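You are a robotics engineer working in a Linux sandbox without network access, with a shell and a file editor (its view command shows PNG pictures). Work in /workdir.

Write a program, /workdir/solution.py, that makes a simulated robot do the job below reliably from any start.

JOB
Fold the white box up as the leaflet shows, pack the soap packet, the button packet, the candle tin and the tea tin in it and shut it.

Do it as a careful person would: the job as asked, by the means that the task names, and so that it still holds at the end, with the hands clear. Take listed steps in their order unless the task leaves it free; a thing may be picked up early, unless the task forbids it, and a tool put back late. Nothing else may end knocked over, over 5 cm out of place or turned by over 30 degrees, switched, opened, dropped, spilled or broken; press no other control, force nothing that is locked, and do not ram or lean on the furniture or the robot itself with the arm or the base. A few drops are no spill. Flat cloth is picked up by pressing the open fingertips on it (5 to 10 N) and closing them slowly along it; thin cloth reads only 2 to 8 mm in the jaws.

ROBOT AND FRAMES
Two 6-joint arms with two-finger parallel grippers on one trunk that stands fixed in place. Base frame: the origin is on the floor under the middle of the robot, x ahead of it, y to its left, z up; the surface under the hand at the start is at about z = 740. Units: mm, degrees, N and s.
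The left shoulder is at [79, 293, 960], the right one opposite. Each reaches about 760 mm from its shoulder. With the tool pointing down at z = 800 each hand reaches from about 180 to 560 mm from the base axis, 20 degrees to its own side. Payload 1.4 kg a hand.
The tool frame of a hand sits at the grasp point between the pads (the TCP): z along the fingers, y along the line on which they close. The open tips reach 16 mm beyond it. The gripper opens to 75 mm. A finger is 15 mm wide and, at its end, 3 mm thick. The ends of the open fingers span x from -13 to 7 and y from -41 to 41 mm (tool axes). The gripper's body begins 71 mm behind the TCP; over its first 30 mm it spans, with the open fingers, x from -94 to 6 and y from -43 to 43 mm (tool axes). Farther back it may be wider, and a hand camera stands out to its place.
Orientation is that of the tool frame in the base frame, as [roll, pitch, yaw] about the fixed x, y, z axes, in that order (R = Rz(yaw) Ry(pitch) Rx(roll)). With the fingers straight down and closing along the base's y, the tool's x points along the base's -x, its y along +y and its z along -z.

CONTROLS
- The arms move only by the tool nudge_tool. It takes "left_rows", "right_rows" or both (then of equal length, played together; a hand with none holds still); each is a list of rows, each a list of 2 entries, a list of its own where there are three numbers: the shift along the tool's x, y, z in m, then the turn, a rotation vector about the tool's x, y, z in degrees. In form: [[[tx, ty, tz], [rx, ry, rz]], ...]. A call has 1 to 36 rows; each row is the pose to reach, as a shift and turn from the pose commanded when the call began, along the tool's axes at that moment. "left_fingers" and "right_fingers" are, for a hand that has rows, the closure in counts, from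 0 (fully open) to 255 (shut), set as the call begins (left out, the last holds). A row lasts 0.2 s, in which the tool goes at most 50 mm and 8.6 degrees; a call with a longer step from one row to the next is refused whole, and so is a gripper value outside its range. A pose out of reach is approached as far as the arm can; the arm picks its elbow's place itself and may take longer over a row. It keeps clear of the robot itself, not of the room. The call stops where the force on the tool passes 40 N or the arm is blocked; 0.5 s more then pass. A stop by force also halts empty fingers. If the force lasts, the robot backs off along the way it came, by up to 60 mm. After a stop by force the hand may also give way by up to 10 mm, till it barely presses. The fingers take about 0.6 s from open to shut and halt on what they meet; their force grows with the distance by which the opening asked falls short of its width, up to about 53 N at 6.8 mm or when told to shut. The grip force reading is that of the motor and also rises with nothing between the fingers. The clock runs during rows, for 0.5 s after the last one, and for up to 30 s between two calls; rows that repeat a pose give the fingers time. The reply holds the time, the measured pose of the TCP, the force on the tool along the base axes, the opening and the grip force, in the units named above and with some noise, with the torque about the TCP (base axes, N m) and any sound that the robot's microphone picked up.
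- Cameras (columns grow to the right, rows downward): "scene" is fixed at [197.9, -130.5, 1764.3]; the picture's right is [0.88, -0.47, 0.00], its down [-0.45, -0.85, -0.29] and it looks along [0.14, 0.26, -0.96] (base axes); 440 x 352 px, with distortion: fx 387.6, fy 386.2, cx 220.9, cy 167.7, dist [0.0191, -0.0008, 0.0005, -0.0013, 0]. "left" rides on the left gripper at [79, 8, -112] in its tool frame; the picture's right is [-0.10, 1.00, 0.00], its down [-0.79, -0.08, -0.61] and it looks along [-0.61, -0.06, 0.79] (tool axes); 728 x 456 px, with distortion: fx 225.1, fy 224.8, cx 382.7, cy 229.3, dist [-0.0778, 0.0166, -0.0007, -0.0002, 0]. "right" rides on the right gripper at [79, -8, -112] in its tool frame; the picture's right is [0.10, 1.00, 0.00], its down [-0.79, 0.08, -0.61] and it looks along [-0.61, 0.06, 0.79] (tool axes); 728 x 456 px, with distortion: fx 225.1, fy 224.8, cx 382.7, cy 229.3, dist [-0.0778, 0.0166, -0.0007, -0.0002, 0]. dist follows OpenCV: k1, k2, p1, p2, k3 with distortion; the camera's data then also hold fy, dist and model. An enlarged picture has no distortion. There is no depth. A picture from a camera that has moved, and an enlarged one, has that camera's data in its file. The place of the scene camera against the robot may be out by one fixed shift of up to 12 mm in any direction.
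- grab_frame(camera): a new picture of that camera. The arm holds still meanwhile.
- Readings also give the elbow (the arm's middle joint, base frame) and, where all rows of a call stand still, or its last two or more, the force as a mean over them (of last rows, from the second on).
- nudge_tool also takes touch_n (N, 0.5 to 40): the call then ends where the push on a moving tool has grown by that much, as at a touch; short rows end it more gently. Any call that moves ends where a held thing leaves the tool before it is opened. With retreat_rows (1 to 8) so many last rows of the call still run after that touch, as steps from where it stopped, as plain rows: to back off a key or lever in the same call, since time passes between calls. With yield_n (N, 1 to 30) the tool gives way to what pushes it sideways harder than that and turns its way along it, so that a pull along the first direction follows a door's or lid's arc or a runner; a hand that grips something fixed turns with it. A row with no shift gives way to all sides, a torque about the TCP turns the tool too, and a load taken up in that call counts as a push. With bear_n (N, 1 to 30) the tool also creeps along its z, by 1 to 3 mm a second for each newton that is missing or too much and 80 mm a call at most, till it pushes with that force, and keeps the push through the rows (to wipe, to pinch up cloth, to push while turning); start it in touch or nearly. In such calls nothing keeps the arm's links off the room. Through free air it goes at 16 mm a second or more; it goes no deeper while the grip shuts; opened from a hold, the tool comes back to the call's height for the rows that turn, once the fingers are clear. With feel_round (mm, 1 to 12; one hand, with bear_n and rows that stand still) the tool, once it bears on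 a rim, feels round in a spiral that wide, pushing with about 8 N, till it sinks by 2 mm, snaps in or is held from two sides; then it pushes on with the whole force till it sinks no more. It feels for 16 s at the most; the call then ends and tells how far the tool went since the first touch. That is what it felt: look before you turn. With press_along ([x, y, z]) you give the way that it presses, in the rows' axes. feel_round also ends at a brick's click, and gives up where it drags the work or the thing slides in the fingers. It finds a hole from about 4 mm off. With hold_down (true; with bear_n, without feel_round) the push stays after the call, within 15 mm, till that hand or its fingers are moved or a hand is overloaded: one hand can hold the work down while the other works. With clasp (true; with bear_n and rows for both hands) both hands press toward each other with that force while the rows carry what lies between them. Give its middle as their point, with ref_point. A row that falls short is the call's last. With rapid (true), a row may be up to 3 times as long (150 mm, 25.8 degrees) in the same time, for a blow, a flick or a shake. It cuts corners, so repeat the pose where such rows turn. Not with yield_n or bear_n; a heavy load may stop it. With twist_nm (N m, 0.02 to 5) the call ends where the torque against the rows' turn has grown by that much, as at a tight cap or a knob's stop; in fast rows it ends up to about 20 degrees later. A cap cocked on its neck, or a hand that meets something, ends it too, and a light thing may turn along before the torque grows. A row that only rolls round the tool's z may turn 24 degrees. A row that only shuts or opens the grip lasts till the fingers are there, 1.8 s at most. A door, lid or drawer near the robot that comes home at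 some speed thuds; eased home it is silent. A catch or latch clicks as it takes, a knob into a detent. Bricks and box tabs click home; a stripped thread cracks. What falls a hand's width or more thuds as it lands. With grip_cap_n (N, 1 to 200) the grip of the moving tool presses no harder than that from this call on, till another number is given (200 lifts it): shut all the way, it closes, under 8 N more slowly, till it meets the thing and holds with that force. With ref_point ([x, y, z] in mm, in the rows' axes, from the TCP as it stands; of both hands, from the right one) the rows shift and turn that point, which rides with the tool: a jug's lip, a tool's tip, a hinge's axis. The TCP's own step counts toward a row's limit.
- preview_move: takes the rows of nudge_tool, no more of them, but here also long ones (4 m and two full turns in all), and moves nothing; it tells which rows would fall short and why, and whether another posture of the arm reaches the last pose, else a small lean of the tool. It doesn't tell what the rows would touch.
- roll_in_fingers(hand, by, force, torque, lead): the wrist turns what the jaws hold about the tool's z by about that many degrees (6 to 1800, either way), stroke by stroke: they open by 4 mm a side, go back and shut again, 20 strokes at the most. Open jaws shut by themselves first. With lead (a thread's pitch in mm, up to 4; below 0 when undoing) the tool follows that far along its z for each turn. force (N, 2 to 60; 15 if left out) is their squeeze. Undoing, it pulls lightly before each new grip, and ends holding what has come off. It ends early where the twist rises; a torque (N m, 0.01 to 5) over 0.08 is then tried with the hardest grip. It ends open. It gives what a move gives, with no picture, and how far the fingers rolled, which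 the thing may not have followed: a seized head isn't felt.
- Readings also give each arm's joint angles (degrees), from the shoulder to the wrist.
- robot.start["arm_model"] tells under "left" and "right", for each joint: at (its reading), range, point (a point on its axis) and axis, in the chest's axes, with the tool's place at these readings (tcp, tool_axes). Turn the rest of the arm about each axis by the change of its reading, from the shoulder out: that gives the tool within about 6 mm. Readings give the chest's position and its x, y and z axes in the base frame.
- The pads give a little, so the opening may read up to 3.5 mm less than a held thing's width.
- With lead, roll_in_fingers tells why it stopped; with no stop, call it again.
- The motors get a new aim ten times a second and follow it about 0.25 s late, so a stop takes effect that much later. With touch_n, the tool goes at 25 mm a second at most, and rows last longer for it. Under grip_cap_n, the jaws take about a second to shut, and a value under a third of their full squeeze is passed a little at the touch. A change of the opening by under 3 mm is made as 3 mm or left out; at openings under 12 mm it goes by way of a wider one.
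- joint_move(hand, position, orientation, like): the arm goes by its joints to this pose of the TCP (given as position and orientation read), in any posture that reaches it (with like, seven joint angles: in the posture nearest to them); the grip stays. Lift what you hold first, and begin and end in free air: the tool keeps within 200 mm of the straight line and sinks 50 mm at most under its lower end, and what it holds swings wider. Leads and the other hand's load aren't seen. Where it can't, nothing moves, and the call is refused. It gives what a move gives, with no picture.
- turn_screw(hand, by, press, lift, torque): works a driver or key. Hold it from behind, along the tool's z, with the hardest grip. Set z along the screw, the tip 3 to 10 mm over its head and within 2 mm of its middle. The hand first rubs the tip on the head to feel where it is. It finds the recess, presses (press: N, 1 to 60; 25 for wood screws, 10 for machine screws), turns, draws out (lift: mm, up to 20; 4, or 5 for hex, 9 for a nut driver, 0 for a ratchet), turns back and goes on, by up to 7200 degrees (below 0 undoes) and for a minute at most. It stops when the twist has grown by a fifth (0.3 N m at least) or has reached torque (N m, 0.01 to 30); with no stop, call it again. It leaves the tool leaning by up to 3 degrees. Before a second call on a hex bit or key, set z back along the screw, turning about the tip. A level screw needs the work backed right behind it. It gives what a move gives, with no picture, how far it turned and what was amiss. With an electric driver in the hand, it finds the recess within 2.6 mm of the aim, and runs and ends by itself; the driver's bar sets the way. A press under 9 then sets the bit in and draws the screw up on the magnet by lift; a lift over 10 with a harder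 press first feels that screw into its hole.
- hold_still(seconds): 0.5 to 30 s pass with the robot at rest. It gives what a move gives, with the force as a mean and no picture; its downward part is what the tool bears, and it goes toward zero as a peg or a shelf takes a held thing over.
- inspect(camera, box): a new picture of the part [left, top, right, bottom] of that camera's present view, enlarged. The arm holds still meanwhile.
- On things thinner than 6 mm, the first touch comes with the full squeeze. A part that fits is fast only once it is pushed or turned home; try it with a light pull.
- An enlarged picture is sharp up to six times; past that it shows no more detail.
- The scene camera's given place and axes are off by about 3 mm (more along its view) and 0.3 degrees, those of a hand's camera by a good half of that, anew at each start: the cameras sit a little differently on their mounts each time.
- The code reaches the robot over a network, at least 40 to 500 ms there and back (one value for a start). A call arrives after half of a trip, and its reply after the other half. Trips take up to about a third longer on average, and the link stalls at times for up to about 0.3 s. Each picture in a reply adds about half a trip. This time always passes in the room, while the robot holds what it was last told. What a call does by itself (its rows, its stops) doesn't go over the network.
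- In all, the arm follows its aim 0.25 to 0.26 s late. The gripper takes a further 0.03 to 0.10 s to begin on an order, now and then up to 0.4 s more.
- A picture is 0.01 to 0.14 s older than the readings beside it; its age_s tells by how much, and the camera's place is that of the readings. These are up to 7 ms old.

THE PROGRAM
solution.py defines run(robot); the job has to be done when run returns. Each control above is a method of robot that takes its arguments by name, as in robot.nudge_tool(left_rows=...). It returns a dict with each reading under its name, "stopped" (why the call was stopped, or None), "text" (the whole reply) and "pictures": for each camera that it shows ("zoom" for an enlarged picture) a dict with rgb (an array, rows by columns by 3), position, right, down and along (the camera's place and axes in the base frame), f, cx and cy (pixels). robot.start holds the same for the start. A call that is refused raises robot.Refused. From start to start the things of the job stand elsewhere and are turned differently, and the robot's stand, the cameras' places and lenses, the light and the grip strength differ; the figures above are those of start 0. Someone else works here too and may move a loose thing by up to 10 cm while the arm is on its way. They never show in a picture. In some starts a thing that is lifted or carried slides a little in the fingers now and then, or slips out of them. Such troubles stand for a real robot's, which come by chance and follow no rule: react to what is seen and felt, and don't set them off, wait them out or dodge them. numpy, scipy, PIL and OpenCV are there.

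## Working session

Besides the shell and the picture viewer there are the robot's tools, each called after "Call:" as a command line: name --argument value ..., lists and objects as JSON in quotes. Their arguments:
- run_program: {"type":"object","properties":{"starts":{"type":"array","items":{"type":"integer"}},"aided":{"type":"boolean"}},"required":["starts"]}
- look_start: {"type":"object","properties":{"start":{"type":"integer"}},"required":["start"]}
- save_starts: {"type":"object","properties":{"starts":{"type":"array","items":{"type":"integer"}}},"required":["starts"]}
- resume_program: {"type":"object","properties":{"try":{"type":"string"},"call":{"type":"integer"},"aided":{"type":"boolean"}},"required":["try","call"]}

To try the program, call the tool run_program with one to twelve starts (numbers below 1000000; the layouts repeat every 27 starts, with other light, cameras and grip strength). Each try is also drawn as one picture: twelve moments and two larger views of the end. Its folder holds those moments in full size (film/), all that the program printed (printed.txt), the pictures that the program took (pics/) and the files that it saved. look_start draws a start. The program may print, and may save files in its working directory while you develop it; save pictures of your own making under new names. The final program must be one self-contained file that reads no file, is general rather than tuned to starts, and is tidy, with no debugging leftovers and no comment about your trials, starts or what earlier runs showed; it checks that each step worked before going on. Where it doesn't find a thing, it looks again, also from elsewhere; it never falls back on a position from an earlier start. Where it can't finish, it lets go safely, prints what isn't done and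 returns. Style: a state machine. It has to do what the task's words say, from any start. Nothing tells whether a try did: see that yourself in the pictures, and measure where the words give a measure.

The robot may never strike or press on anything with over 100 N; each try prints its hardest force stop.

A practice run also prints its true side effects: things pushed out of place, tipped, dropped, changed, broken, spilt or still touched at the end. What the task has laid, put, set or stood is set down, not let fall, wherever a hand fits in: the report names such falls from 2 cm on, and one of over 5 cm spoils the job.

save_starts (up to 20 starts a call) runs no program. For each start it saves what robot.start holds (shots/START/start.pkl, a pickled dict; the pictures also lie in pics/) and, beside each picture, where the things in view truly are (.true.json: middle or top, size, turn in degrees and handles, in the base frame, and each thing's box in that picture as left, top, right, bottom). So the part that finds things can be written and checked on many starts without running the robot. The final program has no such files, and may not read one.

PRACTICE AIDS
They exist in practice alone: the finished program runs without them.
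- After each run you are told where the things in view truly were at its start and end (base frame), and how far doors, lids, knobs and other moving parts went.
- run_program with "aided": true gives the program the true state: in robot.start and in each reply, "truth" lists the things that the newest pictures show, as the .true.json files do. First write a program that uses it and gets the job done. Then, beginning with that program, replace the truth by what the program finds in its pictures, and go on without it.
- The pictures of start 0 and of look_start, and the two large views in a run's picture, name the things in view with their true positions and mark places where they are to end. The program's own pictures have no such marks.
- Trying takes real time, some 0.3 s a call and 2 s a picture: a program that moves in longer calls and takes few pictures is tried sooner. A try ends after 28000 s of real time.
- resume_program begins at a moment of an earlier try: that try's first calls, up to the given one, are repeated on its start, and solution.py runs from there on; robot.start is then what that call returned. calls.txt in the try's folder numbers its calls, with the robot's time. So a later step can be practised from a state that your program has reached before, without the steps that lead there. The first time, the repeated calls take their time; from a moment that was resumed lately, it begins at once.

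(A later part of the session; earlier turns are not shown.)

```bash
cd /workdir; ls; ls src exp tools runs; wc -l src/*.py exp/*.py
```

```text
exp
pics
runs
shots
solution.py
src
start0
tools
exp:
e1.py
e10.py
e11.py
e2.py
e3.py
e4.py
e5.py
e6.py
e7.py
e8.py
e9.py
lab.py

runs:
002_start1
004_start0
005_start22
006_start4
007_start15
007_start16
008_start16
009_start20
010_start20
011_start20
012_start20
013_start20
014_start20
015_start20
016_start20
017_start20
018_start20
019_start20
020_start20
021_start20
022_start20

src:
arm.py
base0.py
devrig.py
fold.py
geom.py
model.py
track.py
view.py

tools:
dev.py
mk.py
mont.py
  149 src/arm.py
   48 src/base0.py
   33 src/devrig.py
   37 src/fold.py
  107 src/geom.py
  141 src/model.py
  132 src/track.py
  121 src/view.py
   20 exp/e1.py
   12 exp/e10.py
   10 exp/e11.py
   26 exp/e2.py
   12 exp/e3.py
   16 exp/e4.py
   17 exp/e5.py
   19 exp/e6.py
   18 exp/e7.py
   13 exp/e8.py
    7 exp/e9.py
  188 exp/lab.py
 1126 total
```

```bash
cd /workdir; cat src/geom.py src/model.py src/arm.py
```

```text
import numpy as np
import cv2
from scipy.spatial.transform import Rotation

HANDS = ('left', 'right')
SIDE = {'left': 1.0, 'right': -1.0}
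X, Y, Z = np.eye(3)
DOWN = np.diag([-1.0, 1.0, -1.0])       # fingers straight down, closing along y


# ---------------------------------------------------------------- geometry

def unit(v):
    v = np.asarray(v, float)
    return v / np.linalg.norm(v)


def turn(vector):
    """Rotation matrix of a rotation vector in degrees."""
    return cv2.Rodrigues(np.radians(np.asarray(vector, float)))[0]


def turn_of(R):
    """Rotation vector in degrees of a rotation matrix."""
    return np.degrees(Rotation.from_matrix(R[:3, :3]).as_rotvec())


def pose(p, R=np.eye(3)):
    T = np.eye(4)
    T[:3, :3], T[:3, 3] = R, p
    return T


def inverse(T):
    return pose(-T[:3, :3].T @ T[:3, 3], T[:3, :3].T)


def apply(T, points):
    return np.asarray(points, float) @ T[:3, :3].T + T[:3, 3]


def about(point, vector):
    """The motion that turns about a point by a rotation vector."""
    R = turn(vector)
    return pose(point - R @ np.asarray(point, float), R)


def blend(A, B, t):
    return pose(A[:3, 3] + t * (B[:3, 3] - A[:3, 3]), turn(t * turn_of(B[:3, :3] @ A[:3, :3].T)) @ A[:3, :3])


def difference(A, B):
    """Shift (mm) and turn (degrees) that lead from pose B to pose A."""
    return np.r_[A[:3, 3] - B[:3, 3], turn_of(A[:3, :3] @ B[:3, :3].T)]


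def moved(T, d):
    return pose(T[:3, 3] + d[:3], turn(d[3:]) @ T[:3, :3])


def wrap(angle):
    return (angle + 180.0) % 360.0 - 180.0


class Kinematics:
    """The six joints of one arm."""

    def __init__(self, start, hand):
        model = start['arm_model'][hand]
        self.used = [i for i, axis in enumerate(model['axis']) if np.any(axis)]
        chest = pose(np.round(start['chest position']), np.array(start['chest axes']).T)
        self.at = np.array(model['at'])[self.used]
        self.low, self.high = np.array(model['range'])[self.used].T
        self.points = apply(chest, np.array(model['point'])[self.used])
        self.axes = np.array([unit(chest[:3, :3] @ model['axis'][i]) for i in self.used])
        self.tool = chest @ pose(model['tcp'], Rotation.from_matrix(np.array(model['tool_axes']).T).as_matrix())

    def chain(self, q):
        """Tool pose, and point and axis of every joint."""
        T, points, axes = np.eye(4), [], []
        for point, axis, angle in zip(self.points, self.axes, q - self.at):
            points.append(apply(T, point))
            axes.append(T[:3, :3] @ axis)
            T = T @ about(point, axis * angle)
        return T @ self.tool, np.array(points), np.array(axes)

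    def jacobian(self, q):
        """Tool pose, and its shift (mm) and turn (degrees) for a degree of each joint."""
        T, points, axes = self.chain(q)
        return T, np.vstack([np.radians(np.cross(axes, T[:3, 3] - points)).T, axes.T])

    def solve(self, goal, q):
        """Joint angles for a pose, found from q on, and the room (degrees) left to the nearest joint's end."""
        q = np.array(q, float)
        weight = np.array([1, 1, 1, 3, 3, 3.0])
        for _ in range(40):
            T, J = self.jacobian(q)
            error = difference(goal, T) * weight
            if np.abs(error).max() < 0.02:
                return q, min((q - self.low).min(), (self.high - q).min())
            J = J * weight[:, None]
            step = np.linalg.solve(J.T @ J + 0.01 * np.eye(6), J.T @ error)
            q += step * min(1.0, 20.0 / np.abs(step).max())
        return q, -99.0


CUBE = np.array([(x, y, z) for x in (-1, 1) for y in (-1, 1) for z in (-1, 1)], float)


# ---------------------------------------------------------------- the box
# Box frame: origin under the middle of the floor, u toward the lid, v to the left, w up.

CARD = 2.8


def _both(half):
    return half + [(u, -v) for u, v in reversed(half)]


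def _panels():
    """name: (parent, point on the crease, its axis, outline on the flat blank)."""
    panels = {
        'floor': (None, (0, 0), Z, _both([(69, 96.5), (-69.2, 96.5)])),
        'front': ('floor', (-69.2, 0), Y, _both([(-69.2, 97), (-75, 98.4), (-116.2, 98.4)])),
        'rim': ('front', (-116.2, 0), Y, _both([(-116.2, 94.4), (-123, 94)])),
        'inner': ('rim', (-123, 0), Y, _both([(-123, 94), (-168.7, 91), (-168.7, 69.5), (-171.6, 67.5),
                                              (-171.6, 37.5), (-168.7, 35.5)])),
        'back': ('floor', (69, 0), -Y, _both([(116.2, 97), (69, 97)])),
        'lid': ('back', (116.2, 0), -Y, _both([(244.3, 93.3), (116.2, 93.3)])),
        'flap': ('lid', (244.3, 0), -Y, _both([(284.1, 75.9), (244.3, 87.6)])),
    }
    for hand in HANDS:
        s = SIDE[hand]
        for name, parent, point, axis, outline in (
                ('side', 'floor', (0, 96.5), s * X, [(66.2, 96.5), (66.2, 143.8), (-66.2, 143.8), (-66.2, 96.5)]),
                ('front ear', hand + ' side', (-65.7, 120), Y,
                 [(-66.2, 100), (-66.2, 142.1), (-105.9, 142.1), (-126.1, 132.1), (-126.1, 100)]),
                ('back ear', hand + ' side', (65.7, 120), -Y,
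                 [(120.9, 100), (120.9, 132.1), (100.9, 142.1), (66.2, 142.1), (66.2, 100)]),
                ('wing', 'lid', (180, 92.2), s * X,
                 [(238.7, 93.3), (223.5, 131.4), (166.2, 131.4), (150.9, 124), (138.5, 116), (130.1, 108.4),
                  (124.7, 100.3), (123.1, 93.3)])):
            panels[hand + ' ' + name] = (parent, (point[0], s * point[1]), axis, [(u, s * v) for u, v in outline])
    return panels


PANELS = _panels()
CREASES = [name for name in PANELS if name != 'floor']
SLOTS = [[(-64.8, s * 35), (-60.3, s * 35), (-60.3, s * 71.7), (-64.8, s * 71.7)] for s in (1, -1)]


def _counterclockwise(outline):
    outline = np.array(outline, np.float32)
    return outline if cv2.contourArea(outline, True) > 0 else outline[::-1]


def _inside(outline, points):
    """Which of the points (n x 2) lie in the polygon."""
    a, b = outline[:, None], np.roll(outline, -1, 0)[:, None]
    x, y = points[:, 0], points[:, 1]
    crosses = (a[..., 1] > y) != (b[..., 1] > y)
    at = a[..., 0] + (y - a[..., 1]) * (b[..., 0] - a[..., 0]) / (b[..., 1] - a[..., 1] + 1e-9)
    return (crosses & (x < at)).sum(0) % 2 == 1


OUTLINES = {name: _counterclockwise(panel[3]).astype(float) for name, panel in PANELS.items()}


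def _edge_samples(spacing=4.0):
    """Points along the panels' edges: panel, place, outward normal, and the crease that the edge is (or '')."""
    rows = []
    loops = list(OUTLINES.items()) + [('floor', _counterclockwise(slot)[::-1].astype(float)) for slot in SLOTS]
    for name, outline in loops:
        for a, b in zip(outline, np.roll(outline, -1, 0)):
            length = np.linalg.norm(b - a)
            if length < 4.0:
                continue
            out = np.array([b[1] - a[1], a[0] - b[0]]) / length
            n = max(1, int(length / spacing))
            for t in (np.arange(n) + 0.5) / n:
                p = a + t * (b - a)
                joined = [other for other, o in OUTLINES.items() if other != name and _inside(o, (p + 0.6 * out)[None])[0]]
                crease = '' if not joined else joined[0] if PANELS[joined[0]][0] == name else name
                rows.append((name, p, out, crease))
    return [np.array(column) for column in zip(*rows)]


EDGE_PANEL, EDGE_POINT, EDGE_OUT, EDGE_CREASE = _edge_samples()
EDGE_INDEX = np.array([list(PANELS).index(name) for name in EDGE_PANEL])


class Box:
    """Where the box stands and how far each crease is folded."""

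    def __init__(self, place, angles=None):
        self.place = place
        self.angles = dict.fromkeys(CREASES, 0.0) | (angles or {})

    def folded(self, angles):
        return Box(self.place, self.angles | angles)

    def frames(self):
        """For each panel, the motion that takes its points on the flat blank to the room."""
        frames = {'floor': self.place}
        for name in CREASES:
            parent, point, axis, _ = PANELS[name]
            frames[name] = frames[parent] @ about(np.array([*point, CARD / 2]), axis * self.angles[name])
        return frames

    def point(self, u, v, w=0.0, panel='floor'):
        return apply(self.frames()[panel], [u, v, w])

    def hits(self, origin, points):
        """For the rays from origin through points: the nearest panel's distance, with 1 at the points."""
        nearest = np.full(len(points), np.inf)
        for name, frame in self.frames().items():
            back = inverse(frame)
            o, p = apply(back, origin), apply(back, points)
            t = (CARD / 2 - o[2]) / (p[:, 2] - o[2] + 1e-9)
            at = o[:2] + t[:, None] * (p[:, :2] - o[:2])
            hit = (t > 0) & _inside(OUTLINES[name], at)
            if name == 'floor':
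                hit &= ~((np.abs(at[:, 0] + 62.5) < 2.3) & (np.abs(np.abs(at[:, 1]) - 53.3) < 18.4))
            nearest = np.where(hit, np.minimum(nearest, t), nearest)
        return nearest


# ---------------------------------------------------------------- the gripper

FINGER_SLICES = [(16, -4, 3), (-8, -27, 8), (-30, -47, 20), (-42, -63, 28), (-55, -94, 28), (-70, -94, 28)]


def gripper_parts(gap):
    """Convex parts of a hand (corners, tool frame)."""
    parts = []
    for s in (1, -1):
        rings = [[(x, s * (gap / 2 + y), z) for x in (7, back) for y in (0, thick)] for z, back, thick in FINGER_SLICES]
        parts += [np.array(a + b, float) for a, b in zip(rings, rings[1:])]
    for xs, ys, zs in (((-94, 8), (-46, 46), (-90, -60)), ((-82, -14), (-31, 31), (-150, -90))):
        parts.append(np.array([(x, y, z) for x in xs for y in ys for z in zs], float))
    return parts


def bracket_parts():
    """The camera on its stalk, and the wrist's motors."""
    return [np.array([(x, y, z) for x in xs for y in ys for z in zs], float)
            for xs, ys, zs in (((-20, 75), (-13, 13), (-125, -113)), ((70, 102), (-20, 20), (-136, -104)),
                               ((-110, 22), (-66, 66), (-215, -135)))]


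# ---------------------------------------------------------------- the arms

TIP = np.array([1.5, 0.0, 16.0])        # between the fingers' ends


class Failure(Exception):
    """A step of the job could not be done."""


class Arm(Kinematics):
    """One arm: what it reads, what it was told, and where its hand truly is."""

    BACKLASH = np.array([0.11, 0.0, 0.0, 0.05, 0.05, 0.03])
    STIFFNESS = np.radians([72.0, 72.0, 72.0, 10.5, 10.5, 7.0])     # N m for a degree

    def __init__(self, start, hand):
        super().__init__(start, hand)
        self.hand = hand
        self.offsets = np.zeros(6)          # degrees between the motors' readings and the links
        self.base = np.eye(4)               # how the arm's base stands against its model
        self.slack = np.zeros(6)            # where each link lies in its backlash
        self.take(start)
        self.told, self.told_q = self.reading, self.q
        self.strain = np.zeros(6)           # degrees of the command that only serve to push

    def take(self, reply):
        angles = reply[self.hand + '_orientation']
        self.reading = pose(reply[self.hand + '_position'], Rotation.from_euler('xyz', angles, degrees=True).as_matrix())
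        self.q = self.solve(self.reading, np.array(reply[self.hand + '_joint angles'])[self.used])[0]
        self.gap = reply[self.hand + '_finger_gap']
        self.force = np.array(reply[self.hand + '_wrist_force'])

    def sag(self, q):
        """Degrees that the joints give under the hand's weight."""
        T, points, axes = self.chain(q)
        lever = (apply(T, [-44, 0, -95]) - points) / 1000
        return np.einsum('ni,ni->n', axes, np.cross(lever, -10.0 * Z)) * [0, 0, 0.1, 0.45, 0.35, 0]

    def true_chain(self, q):
        """Like chain, for the motors' angles q, with all that is known of the arm's errors."""
        T, points, axes = self.chain(q + self.offsets + self.sag(q))
        return self.base @ T, apply(self.base, points), axes @ self.base[:3, :3].T

    @property
    def place(self):
        """Where the hand truly is."""
        return self.true_chain(self.q + self.slack)[0]

    @property
    def aim(self):
        """Where the hand would truly be if it had followed its command."""
        return self.true_chain(self.told_q - self.strain)[0]

    def strain_for(self, q, force, tip):
        """How far the command must lie beyond q for a point of the tool to push with a force."""
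        T, points, axes = self.true_chain(q)
        return np.einsum('ni,ni->n', axes, np.cross((apply(T, tip) - points) / 1000, force)) / self.STIFFNESS

    def push(self, tip=TIP):
        """The force with which a point of the tool pushes, from how far the joints lag behind their command."""
        slopes = np.array([self.strain_for(self.q, axis, tip) for axis in np.eye(3)]).T
        return np.linalg.lstsq(slopes, self.told_q - self.q, rcond=None)[0]

    def motors_for(self, goal, near):
        """The motors' angles that truly put the hand at goal, and the room left to the joints' ends."""
        links, room = self.solve(inverse(self.base) @ goal, near + self.offsets)
        q = links - self.offsets - self.sag(links)
        return q, min((q - self.low).min(), (self.high - q).min()) if room > -90 else room

    def played(self, rows):
        """The arm has been told these motor angles."""
        for q, self.strain in rows:
            self.slack = np.clip(self.slack - 0.3 * (q + self.strain - self.told_q), -self.BACKLASH, self.BACKLASH)
            self.told_q = q + self.strain
        self.told = self.chain(self.told_q)[0]


class Rig:
    """Both arms. Paths are true poses of the hands in the base frame."""

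    def __init__(self, robot):
        self.robot = robot
        self.arms = {hand: Arm(robot.start, hand) for hand in HANDS}
        self.reply = robot.start

    def take(self, reply):
        self.reply = reply
        for arm in self.arms.values():
            arm.take(reply)
        return reply

    def plan(self, paths, speed, spin, pushes):
        """Motor angles and strain for each row along the paths, which are played side by side, leg for leg."""
        legs = max(len(path) for path in paths.values())
        paths = {hand: [self.arms[hand].aim] + path + path[-1:] * (legs - len(path)) for hand, path in paths.items()}
        strains = {}
        for hand, path in paths.items():
            arm, forces = self.arms[hand], pushes.get(hand, (np.zeros(3), TIP))
            forces, tip, q = np.broadcast_to(forces[0], (legs, 3)), forces[1], arm.told_q - arm.strain
            strains[hand] = [arm.strain]
            for goal, force in zip(path[1:], forces):
                q = arm.motors_for(goal, q)[0] if force.any() else q
                strains[hand].append(arm.strain_for(q, force, tip))
        clock = [0.0]
        for leg in range(legs):
            time = 0.01
            for hand, path in paths.items():
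                d, more = difference(path[leg + 1], path[leg]), np.abs(strains[hand][leg + 1] - strains[hand][leg]).max()
                time = max(time, np.linalg.norm(d[:3]) / speed, np.linalg.norm(d[3:]) / spin + more / 10.0)
            clock.append(clock[-1] + time / 0.2)
            if clock[-1] - clock[-2] > 0.7:
                clock[-1] = np.ceil(clock[-1])
        rows = {hand: [(self.arms[hand].told_q - self.arms[hand].strain, None)] for hand in paths}
        for t in np.minimum(np.arange(1, np.ceil(clock[-1]) + 1), clock[-1]):
            leg = min(np.searchsorted(clock, t) - 1, legs - 1)
            part = (t - clock[leg]) / (clock[leg + 1] - clock[leg])
            for hand, path in paths.items():
                goal = blend(path[leg], path[leg + 1], part)
                q, room = self.arms[hand].motors_for(goal, rows[hand][-1][0])
                if room < 1.5:
                    raise Failure(f'the {hand} hand cannot reach {goal[:3, 3].round()} (joints {q.round()})')
                rows[hand].append((q, (1 - part) * strains[hand][leg] + part * strains[hand][leg + 1]))
        return {hand: qs[1:] for hand, qs in rows.items()}

    def move(self, paths, speed=150.0, spin=35.0, gaps=None, dwell=0, pushes=None, **options):
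        """Move the hands through their poses (mm/s, degrees/s); gaps are the openings (mm) to set at the beginning."""
        paths = {hand: path if isinstance(path, list) else [path] for hand, path in paths.items()}
        for hand, gap in (gaps or {}).items():
            paths.setdefault(hand, [self.arms[hand].aim])
            options[hand + '_fingers'] = int(round(np.clip(255 * (1 - gap / 75), 0, 255)))
        rows = {hand: qs + qs[-1:] * dwell for hand, qs in self.plan(paths, speed, spin, pushes or {}).items()}
        count = len(next(iter(rows.values())))
        for first in range(0, count, 36):
            for hand, qs in rows.items():
                arm = self.arms[hand]
                steps = [inverse(arm.told) @ arm.chain(q + strain)[0] for q, strain in qs[first:first + 36]]
                options[hand + '_rows'] = [[(T[:3, 3] / 1000).tolist(), turn_of(T).tolist()] for T in steps]
            self.take(self.robot.nudge_tool(**options))
            for hand, qs in rows.items():
                arm = self.arms[hand]
                arm.played([(arm.q, np.zeros(6))] if self.reply['stopped'] else qs[first:first + 36])
            if self.reply['stopped']:
                return self.reply['stopped']
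        return None

    def grip(self, gaps, **options):
        return self.move({}, gaps=gaps, dwell=3, **options)
```

```bash
cd /workdir; cat exp/lab.py src/fold.py exp/e11.py tools/mk.py
```

```text
class Lab:
    tips = {}
    def __init__(s, robot, state=None):
        s.robot = Counting(robot); s.rig = Rig(s.robot); s.shots = []
        if state is None:
            b = true_place(robot.start['truth'])
            s.tr = Tracker(s.rig, Box(pose([*b['centre'][:2], 740], turn([0, 0, b['yaw'] + 90]))))
    @classmethod
    def resume(cls, robot, blob):
        s = cls.__new__(cls); n, s.rig, s.tr = load(base64.b64decode(blob))
        s.robot = s.rig.robot = Counting(robot, n); s.shots = []
        for a in s.rig.arms.values(): a.strain = getattr(a, 'strain', np.zeros(6))
        return s
    def mark(s, name):
        robot, reply = s.rig.robot, s.rig.reply; s.rig.robot = s.rig.reply = None
        dump((s.robot.n, s.rig, s.tr), f'mark_{name}.pkl')
        s.rig.robot, s.rig.reply = robot, reply
        print('mark', name, 'call', s.robot.n)
    def B(s, T):
        return [s.tr.box.place @ t for t in T] if isinstance(T, list) else s.tr.box.place @ T
    def go(s, left=None, right=None, **kw):
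        if 'pushes' in kw: kw['pushes'] = {h: (np.array(f, float) @ s.tr.box.place[:3, :3].T, t) for h, (f, t) in kw['pushes'].items()}
        stop = s.rig.move({h: s.B(p) for h, p in (('left', left), ('right', right)) if p is not None}, **kw)
        if stop: print('STOP', stop)
        for k in s.rig.reply:
            if 'sound' in k or 'heard' in k: print(k, s.rig.reply[k])
    def say(s, label, hands=HANDS):
        t = s.robot.truth or []; b = true_place(t); out = f'[{s.robot.n}] {label}: '
        if b: out += f"({b['centre'][0]:.0f},{b['centre'][1]:.0f},{b['yaw']+90:.0f}{',z%d t%d' % (b['centre'][2], b['tilt']) if b['tilt'] or b['centre'][2] > 742 else ''}) "
        out += ' '.join(f'{abbr(k)}={v:.0f}' for k, v in sorted(true_angles(t).items()) if abs(v) > 0.6)
        for h in hands:
            a = s.rig.arms[h]; I = inverse(s.tr.box.place); tip = np.array(s.tips.get(h, TIP))
            out += f" | {h[0]} tip {apply(I @ a.place, tip)} lag {apply(I @ a.place, tip) - apply(I @ a.aim, tip)} push {I[:3, :3] @ a.push(tip)} "
        print(out)
    def snap(s, cam, at=None, half=70, label=''):
        if at is None:
            pic = s.robot.grab_frame(camera=cam)['pictures'][cam]
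        else:
            v = s.last_view(cam); p = s.tr.box.point(*at); c = v.project(p); k = half * v.focal[0] / np.linalg.norm(p - v.eye)
            H, W = v.grey.shape; a = W / H
            c = np.clip(c, [min(k * a, W / 2), min(k, H / 2)], [max(W - k * a, W / 2), max(H - k, H / 2)])
            box = [max(0, c[0] - k * a), max(0, c[1] - k), min(W, c[0] + k * a), min(H, c[1] + k)]
            pic = s.robot.inspect(camera=cam, box=[int(x) for x in box])['pictures']['zoom']
        return s.tr.shot(cam, pic)
    def last_view(s, cam):
        v = View(s.tr.first[cam] | {'rgb': np.zeros((*s.tr.first[cam]['shape'], 3), np.uint8)})
        v.camera = cam
        if cam != 'scene': v.q, v.on_hand = s.rig.arms[cam].q, s.tr.first[cam]['on_hand']
        s.tr.seat(v, np.zeros(6)); return v
    def calibrate(s):
        s.tr.first = {}
        for cam, pic in s.robot.start['pictures'].items():
            s.tr.first[cam] = {k: v for k, v in pic.items() if k != 'rgb'} | {'shape': pic['rgb'].shape[:2]}
            if cam != 'scene': s.tr.first[cam]['on_hand'] = inverse(s.rig.arms[cam].reading) @ View(pic).told
        P0 = s.tr.spread.copy(); V = []
        y0 = s.tr.box.place[1, 3]
        for k, (p, lean, yaw) in enumerate([((390, 110, 150), (0, 10), 0), ((340, 130, 70), (-10, 35), -45), ((500, 90, 70), (-25, 25), 20),
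                                   ((470, 120, 110), (0, 15), -60), ((340, 80, 60), (-25, 20), 10), ((410, 100, 60), (10, 20), -10)]):
            s.rig.move({h: tool(np.array(p) * [1, SIDE[h], 1] + [0, y0, 740], (lean[0], lean[1] * SIDE[h]), yaw * SIDE[h]) for h in HANDS}, dwell=1)
            for h in HANDS:
                V.append(s.snap(h)); s.tr.fit(V[-1:], (30, 20, 12, 7, 4, 3, 2) if k < 2 else (8, 5, 3, 2))
        s.tr.spread = P0; share = s.tr.fit(V, (3, 2, 2))
        print('calibrated', round(share, 2), s.tr.box.place[:3, 3], turn_of(s.tr.box.place), [(s.rig.arms[h].offsets, s.rig.arms[h].base[:3, 3], s.tr.mounts[h][:3, 3]) for h in HANDS])

BALL = np.array([1.5, 0, 13.0])
def hold(L, hand, u, v, lean, force=14.0, yaw=0):
    L.go(**{hand: [tool((u, v, 65), lean, yaw), tool((u, v, 12), lean, yaw)]}, gaps={hand: 0})
    L.go(**{hand: tool((u, v, 2), lean, yaw)}, speed=30)
    L.go(**{hand: tool((u, v, 2), lean, yaw)}, pushes={hand: ((0, 0, -force), TIP)}, dwell=1)
def unhold(L, hand, up=65):
    a = L.rig.arms[hand]
    L.rig.move({hand: a.aim}); L.rig.move({hand: pose([0, 0, up]) @ a.aim})
def tip_of(L, hand, tip): return apply(inverse(L.tr.box.place) @ L.rig.arms[hand].place, tip)
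def lift_edge(L, hand, name, lean, yaw, push=10.0, top=50, slide=0.0, depth=None, G=60, verbose=False, T=3.0):
    c = Crease(L.tr.box, name); r = depth or c.depth
    R = tool((0, 0, 0), lean, yaw)[:3, :3]
    tip = np.array([1.5, np.sign(R[:, 1] @ c.out) * G / 2, 16]); L.tips[hand] = tip
    off = np.zeros(3)
    P = lambda p: tool(p + slide * c.axis + off, lean, yaw, tip)
    edge = c.at(0, r); start = edge + 8 * c.out
    L.go(**{hand: [P(start + [0, 0, 60]), P(start + [0, 0, 10])]}, gaps={hand: G})
    L.go(**{hand: P(start)}, speed=30, pushes={hand: ((0, 0, -3.0), tip)}, dwell=1); L.say(name + ' down', [hand])
    off[2] = tip_of(L, hand, tip)[2]
    L.go(**{hand: [P(edge), P(edge)]}, speed=20, pushes={hand: ([-2.5 * c.out - 2 * Z, -push * c.out - 1.0 * Z], tip)}, dwell=1); L.say(name + ' pushed', [hand])
    off = tip_of(L, hand, tip) - edge - slide * c.axis
    ths = np.array([3, 6, 10, 15, 20, 30, 40, 50, 60.0]); ths = ths[ths <= top]
    F = lambda t: -push * np.interp(t, [20, 50], [1, 0.6]) * c.along(t) + c.onward(t) * T * min(1, 0.4 + t / 15)
    if verbose:
        for t in ths:
            L.go(**{hand: P(c.at(t, r))}, speed=20, pushes={hand: (F(t), tip)}, dwell=1)
            a = c.angle_of(tip_of(L, hand, tip) - off); f = L.tr.box.place[:3, :3].T @ L.rig.arms[hand].push(tip)
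            L.say(f'   {t} reads {a:.0f} ax {-f @ c.along(a):.1f} tr {f @ c.onward(a):.1f}', [hand])
    else:
        L.go(**{hand: [P(c.at(t, r)) for t in ths]}, speed=20, pushes={hand: ([F(t) for t in ths], tip)}, dwell=1); L.say(name + ' lifted', [hand])
    L.go(**{hand: [P(c.at(top, r) + 5 * c.along(top)), P(c.at(top, r) + (r - r * np.cos(np.radians(top)) + 14) * c.out)]}, speed=60); L.say(name + ' off', [])
def sweep(L, hand, name, lean, yaw, rest, goal, radius, slide=0.0, enter=True, G=75, step=10, T=2.0, verbose=True, leave=True):
    c = Crease(L.tr.box, name)
    R = tool((0, 0, 0), lean, yaw)[:3, :3]
    tip = np.array([1.5, np.sign(R[:, 1] @ c.out) * (G / 2 + 1.5), 14.5]); L.tips[hand] = tip
    P = lambda p: tool(p + slide * c.axis, lean, yaw, tip)
    A = lambda t: P(c.at(t, radius, 2))
    if enter:
        start = c.point + (c.depth + 10) * c.out
        L.go(**{hand: [P(start + 50 * Z), P(start + 10 * Z)]}, gaps={hand: G})
        L.go(**{hand: P(start + 1.5 * Z)}, speed=30, pushes={hand: ((0, 0, -1.5), tip)}, dwell=1); L.say('down', [hand])
        L.go(**{hand: P(start + 1.5 * Z - 18 * c.out)}, speed=20, pushes={hand: (-2.5 * c.out - 1.0 * Z, tip)}, dwell=1); L.say('in', [hand])
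    for t in list(np.arange(rest + step, goal, step)) + [goal, goal]:
        L.go(**{hand: A(t)}, speed=40, pushes={hand: (T * c.onward(t) - (2 if t < 40 else 0) * c.along(t), tip)}, dwell=1)
        a = c.angle_of(tip_of(L, hand, tip), 2); f = L.tr.box.place[:3, :3].T @ L.rig.arms[hand].push(tip); T = f @ c.onward(a)
        if verbose or t == goal: L.say(f'   {t} reads {a:.0f} r {np.linalg.norm(np.cross(tip_of(L, hand, tip) - c.point, c.axis)):.0f} ax {-f @ c.along(a):.1f} tr {T:.1f}', [])
    if not leave: return
    back = 0.6 * (goal - 11) - 20
    ths = np.arange(goal - 12, back, -12.0)
    for t in ths:
        L.go(**{hand: A(t)}, speed=60, pushes={hand: (0.5 * T * c.onward(t), tip)}, dwell=1)
        a = c.angle_of(tip_of(L, hand, tip), 2); f = L.tr.box.place[:3, :3].T @ L.rig.arms[hand].push(tip); T = f @ c.onward(a)
        if verbose: L.say(f'   back {t} reads {a:.0f} ax {-f @ c.along(a):.1f} tr {T:.1f}', [])
    L.go(**{hand: [A(back), P(c.at(back, radius, 12) + 40 * Z)]}, dwell=1); L.say(name + ' rests', [])
def pry(L, hand, name, pitch=0, flip=1, press=25, squeeze=16, top=35, slide=0.0, depth=None, G=73, verbose=True):
    c = Crease(L.tr.box, name); r = depth or c.depth
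    R0 = np.array([np.cross(flip * c.out, -Z), flip * c.out, -Z]).T
    R0 = turn(c.out * pitch) @ R0
    x = 1.5 if abs(pitch) < 3 else (7 if R0[2, 0] < 0 else -4)
    inner = lambda g: np.array([x, -flip * (g / 2 + 1), 16]); outer = lambda g: np.array([x, flip * g / 2, 16])
    def P(anchor, tilt, g):
        R = turn(c.axis * tilt) @ R0
        return pose(anchor - R @ inner(g), R)
    anchor = c.point + slide * c.axis + (r + 4 - G - 1) * c.out + CARD / 2 * Z
    t0 = -np.degrees(CARD / G) - 0.8
    L.tips[hand] = outer(G)
    L.go(**{hand: [P(anchor + 60 * Z, t0, G), P(anchor + 10 * Z, t0, G)]}, gaps={hand: G})
    L.go(**{hand: P(anchor, t0, G)}, speed=30, pushes={hand: ((0, 0, -6.0), np.array([x, 0, 16]))}, dwell=1); L.say(name + ' down', [hand])
    L.go(**{hand: P(anchor, t0, G - 4)}, speed=30, pushes={hand: ((0, 0, -press), inner(G * 0.8))}, dwell=1); L.say(name + ' pressed', [hand])
    L.go(**{hand: P(anchor, t0, G - 4)}, gaps={hand: G - 16}, grip_cap_n=squeeze, pushes={hand: ((0, 0, -press), inner(G * 0.8))}, dwell=5)
    a = L.rig.arms[hand]; g = a.gap; L.tips[hand] = outer(g); L.say(f"{name} squeezed gap {g} {L.rig.reply[hand + '_finger_force']}", [hand])
    anchor[:2] = tip_of(L, hand, inner(g))[:2]; back = g + 1 - r
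    def step(t):
        d = np.array([back + r * np.cos(np.radians(t)), r * np.sin(np.radians(t)) - CARD])
        return P(anchor, np.degrees(np.arctan2(d[1], d[0])), np.hypot(*d) - 1)
    ths = np.arange(5, top + 1, 5.0)
    for ts in (ths[:, None] if verbose else [ths]):
        L.go(**{hand: [step(t) for t in ts]}, spin=12, pushes={hand: ((0, 0, -press), inner(g * 1.2))}, dwell=1)
        L.tips[hand] = outer(a.gap); L.say(f"   {ts[-1]} gap {a.gap} {L.rig.reply[hand + '_finger_force']} reads {c.angle_of(tip_of(L, hand, outer(a.gap))):.0f} in {tip_of(L, hand, inner(a.gap))}", [hand])
    L.snap(hand)
    L.go(**{hand: step(top)}, gaps={hand: 75}, dwell=2); L.say(name + ' open', [])
    L.go(**{hand: [pose(30 * Z) @ step(top), P(anchor + 60 * Z, 0, G)]}); L.say(name + ' off', [])
def look(L, shift=3.0, cams=HANDS):
    views = [L.snap(c) for c in cams[:1]]; t = true_angles(L.robot.truth)
    for c in cams[1:]: views.append(L.snap(c)); t |= true_angles(L.robot.truth)
    L.tr.box = L.tr.box.folded(t); L.tr.doubt(shift, shift / 3)
    share = L.tr.fit(views, (12, 8, 5, 3, 2)); b = true_place(L.robot.truth)
    print(f'[{L.robot.n}] look {share:.2f}', L.tr.box.place[:3, 3], turn_of(L.tr.box.place)[2].round(1), 'true', b and (b['centre'], b['yaw'] + 90), ' '.join(f'{abbr(k)}={v:.0f}' for k, v in sorted(L.tr.box.angles.items()) if abs(v) > 0.6))
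    robot, reply = L.rig.robot, L.rig.reply; L.rig.robot = L.rig.reply = None
    dump((L.tr, views, t, b), f'look_{L.robot.n}.pkl'); L.rig.robot, L.rig.reply = robot, reply
def finger(R, sides, G, depth):
    """Corners (from the tool's origin, box axes) of the part of a finger that lies within depth above its lowest point."""
    zs = np.linspace(16, -42, 59); k = np.array(FINGER_SLICES)[::-1].T
    pts = np.array([(x, s * (G / 2 + y), z) for s in sides for z in zs for x in (7, np.interp(z, k[0], k[1])) for y in (0, np.interp(z, k[0], k[2]))]) @ R.T
    return pts[pts[:, 2] <= pts[:, 2].min() + depth]
def ear(L, hand, which, goal=145, G=75):
    s = SIDE[hand]; name = f'{hand} {which} ear'
    upright = L.tr.box.folded({hand + ' side': 87}); c = Crease(upright, name)
    def P(box, t, R, sides, G, low, r=43):
        c = Crease(box, name); pts = finger(R, sides, G, 46 - low); n = c.onward(t)
        p = pts[np.argmax(pts @ n)]; h = low + p[2] - pts[:, 2].min()
        goal_ = c.at(t, r); goal_ = goal_ + c.axis * (h - goal_[2]) / c.axis[2]
        mid = pts[pts[:, 2] < pts[:, 2].min() + 8].mean(0); mid = mid + n * ((p - mid) @ n)
        T = pose(goal_ - mid, R); T[2, 3] = low - pts[:, 2].min()
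        return T
    R = tool((0, 0, 0), (-25 if which == 'front' else -8, s * 28))[:3, :3]; how = (R, (1, -1), 0, 9); tip = L.tips[hand] = TIP
    t0 = L.tr.box.angles[name] - 20
    L.go(**{hand: [pose(55 * Z) @ P(L.tr.box, t0, *how), P(L.tr.box, t0, *how)]}, gaps={hand: 0}, speed=100)
    for ths in ([0, 15, 30], [45, 60], [75, 90], [105]):
        L.go(**{hand: [P(upright, t, *how) for t in ths]}, speed=40, pushes={hand: ([1.4 * c.onward(t) for t in ths], tip)}, dwell=1); L.say(f'  {name} {ths[-1]}', [hand])
    L.go(**{hand: [P(upright, t, *how) for t in (80, 55, 35)] + [pose(45 * Z) @ P(upright, 35, *how)]}, speed=80); L.say('  rest', [])
    R = tool((0, 0, 0), (-20 if which == 'front' else -8, 0))[:3, :3]; low = 26; how = (R, (-s,), G, low)
    tip = L.tips[hand] = np.array([0, -s * G / 2, 5])
    L.go(**{hand: [pose(35 * Z) @ P(upright, 25, *how), P(upright, 25, *how)]}, gaps={hand: G}, speed=80)
    for ths in ([45, 60, 75, 90], [105, 120]):
        L.go(**{hand: [P(upright, t, *how) for t in ths]}, speed=40, pushes={hand: ([1.2 * c.onward(t) * (t - 45) / 75 for t in ths], tip)}, dwell=1); L.say(f'  {name} {ths[-1]}', [hand])
    d = 36; g = 1.4 + 1.4 / np.cos(np.radians(180 - goal)) + d * np.tan(np.radians(180 - goal))
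    pts = finger(R, (-s,), 0, 46 - low); far = (pts @ -c.out).max()
    def Q(G): return pose([c.point[0] - c.out[0] * (d - far), s * (98.5 - G / 2), low - pts[:, 2].min()], R)
    L.go(**{hand: Q(60)}, gaps={hand: 60}, speed=30, dwell=1); L.say('   gap 60', [hand])
    for G2 in (45, g): L.go(**{hand: Q(G2)}, gaps={hand: G2}, grip_cap_n=20, speed=30, dwell=2); L.say(f'   gap {G2:.0f} is {L.rig.arms[hand].gap}', [hand])
    L.go(**{hand: [pose(45 * Z) @ Q(g)]}, gaps={hand: g + 10}, speed=60, dwell=2); L.say('   up', [])


# ---------------------------------------------------------------- working on the box

def tool(p, lean=(0, 0), yaw=0.0, tip=TIP):
    """Hand pose with a point of the tool at p; lean moves the wrist toward +x and +y by so many degrees."""
    R = turn([-lean[1], lean[0], 0]) @ turn([0, 0, yaw]) @ DOWN
    return pose(np.asarray(p, float) - R @ np.asarray(tip, float), R)


class Crease:
    """A crease in the box frame, with its panel's direction and the way that it goes at any angle."""

    def __init__(self, box, name):
        parent, point, axis, _ = PANELS[name]
        frame = inverse(box.place) @ box.frames()[parent]
        self.point, self.axis = apply(frame, [*point, CARD / 2]), frame[:3, :3] @ axis
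        self.up = frame[:3, 2]
        self.out = np.cross(self.up, self.axis)
        flat = OUTLINES[name] - point
        self.depth = (flat @ np.cross(Z, axis)[:2]).max()
        self.length = np.ptp(flat @ axis[:2])

    def along(self, angle):
        return turn(self.axis * angle) @ self.out

    def onward(self, angle):
        return turn(self.axis * angle) @ self.up

    def at(self, angle, radius, behind=0.0):
        """A point on the panel's outer face, or so far behind it."""
        return self.point + radius * self.along(angle) - (CARD / 2 + behind) * self.onward(angle)

    def angle_of(self, point, behind=0.0):
        d = point - self.point
        x, y = d @ self.out, d @ self.up
        return (np.degrees(np.arctan2(y, x) + np.arcsin(min(1.0, (CARD / 2 + behind) / np.hypot(x, y)))) + 90) % 360 - 90
def run(robot):
    L=Lab.resume(robot,BLOB)
    for hand,other in (('right','left'),('left','right')):
        s=SIDE[hand]
        L.go(left=tool((0,110,90),(0,12)),right=tool((0,-110,90),(0,-12))); look(L)
        hold(L,other,0,-s*20,(0,-s*18),force=14)
        ear(L,hand,'front'); ear(L,hand,'back')
        unhold(L,other,80)
    L.go(left=tool((0,110,90),(0,12)),right=tool((0,-110,90),(0,-12))); look(L)
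    L.mark('ears')
# mk.py exp_file [mark_file]: build solution.py for an experiment
import sys,base64,pickle,os
mods=os.environ.get('MODS','geom model view arm track fold').split()
s=''.join(open(f'/workdir/src/{n}.py').read() for n in mods+['devrig'])+open('/workdir/exp/lab.py').read()+'\n'
if len(sys.argv)>2: s+='BLOB=%r\n'%base64.b64encode(open(sys.argv[2],'rb').read()).decode()
open('/workdir/solution.py','w').write(s+open(sys.argv[1]).read())
```

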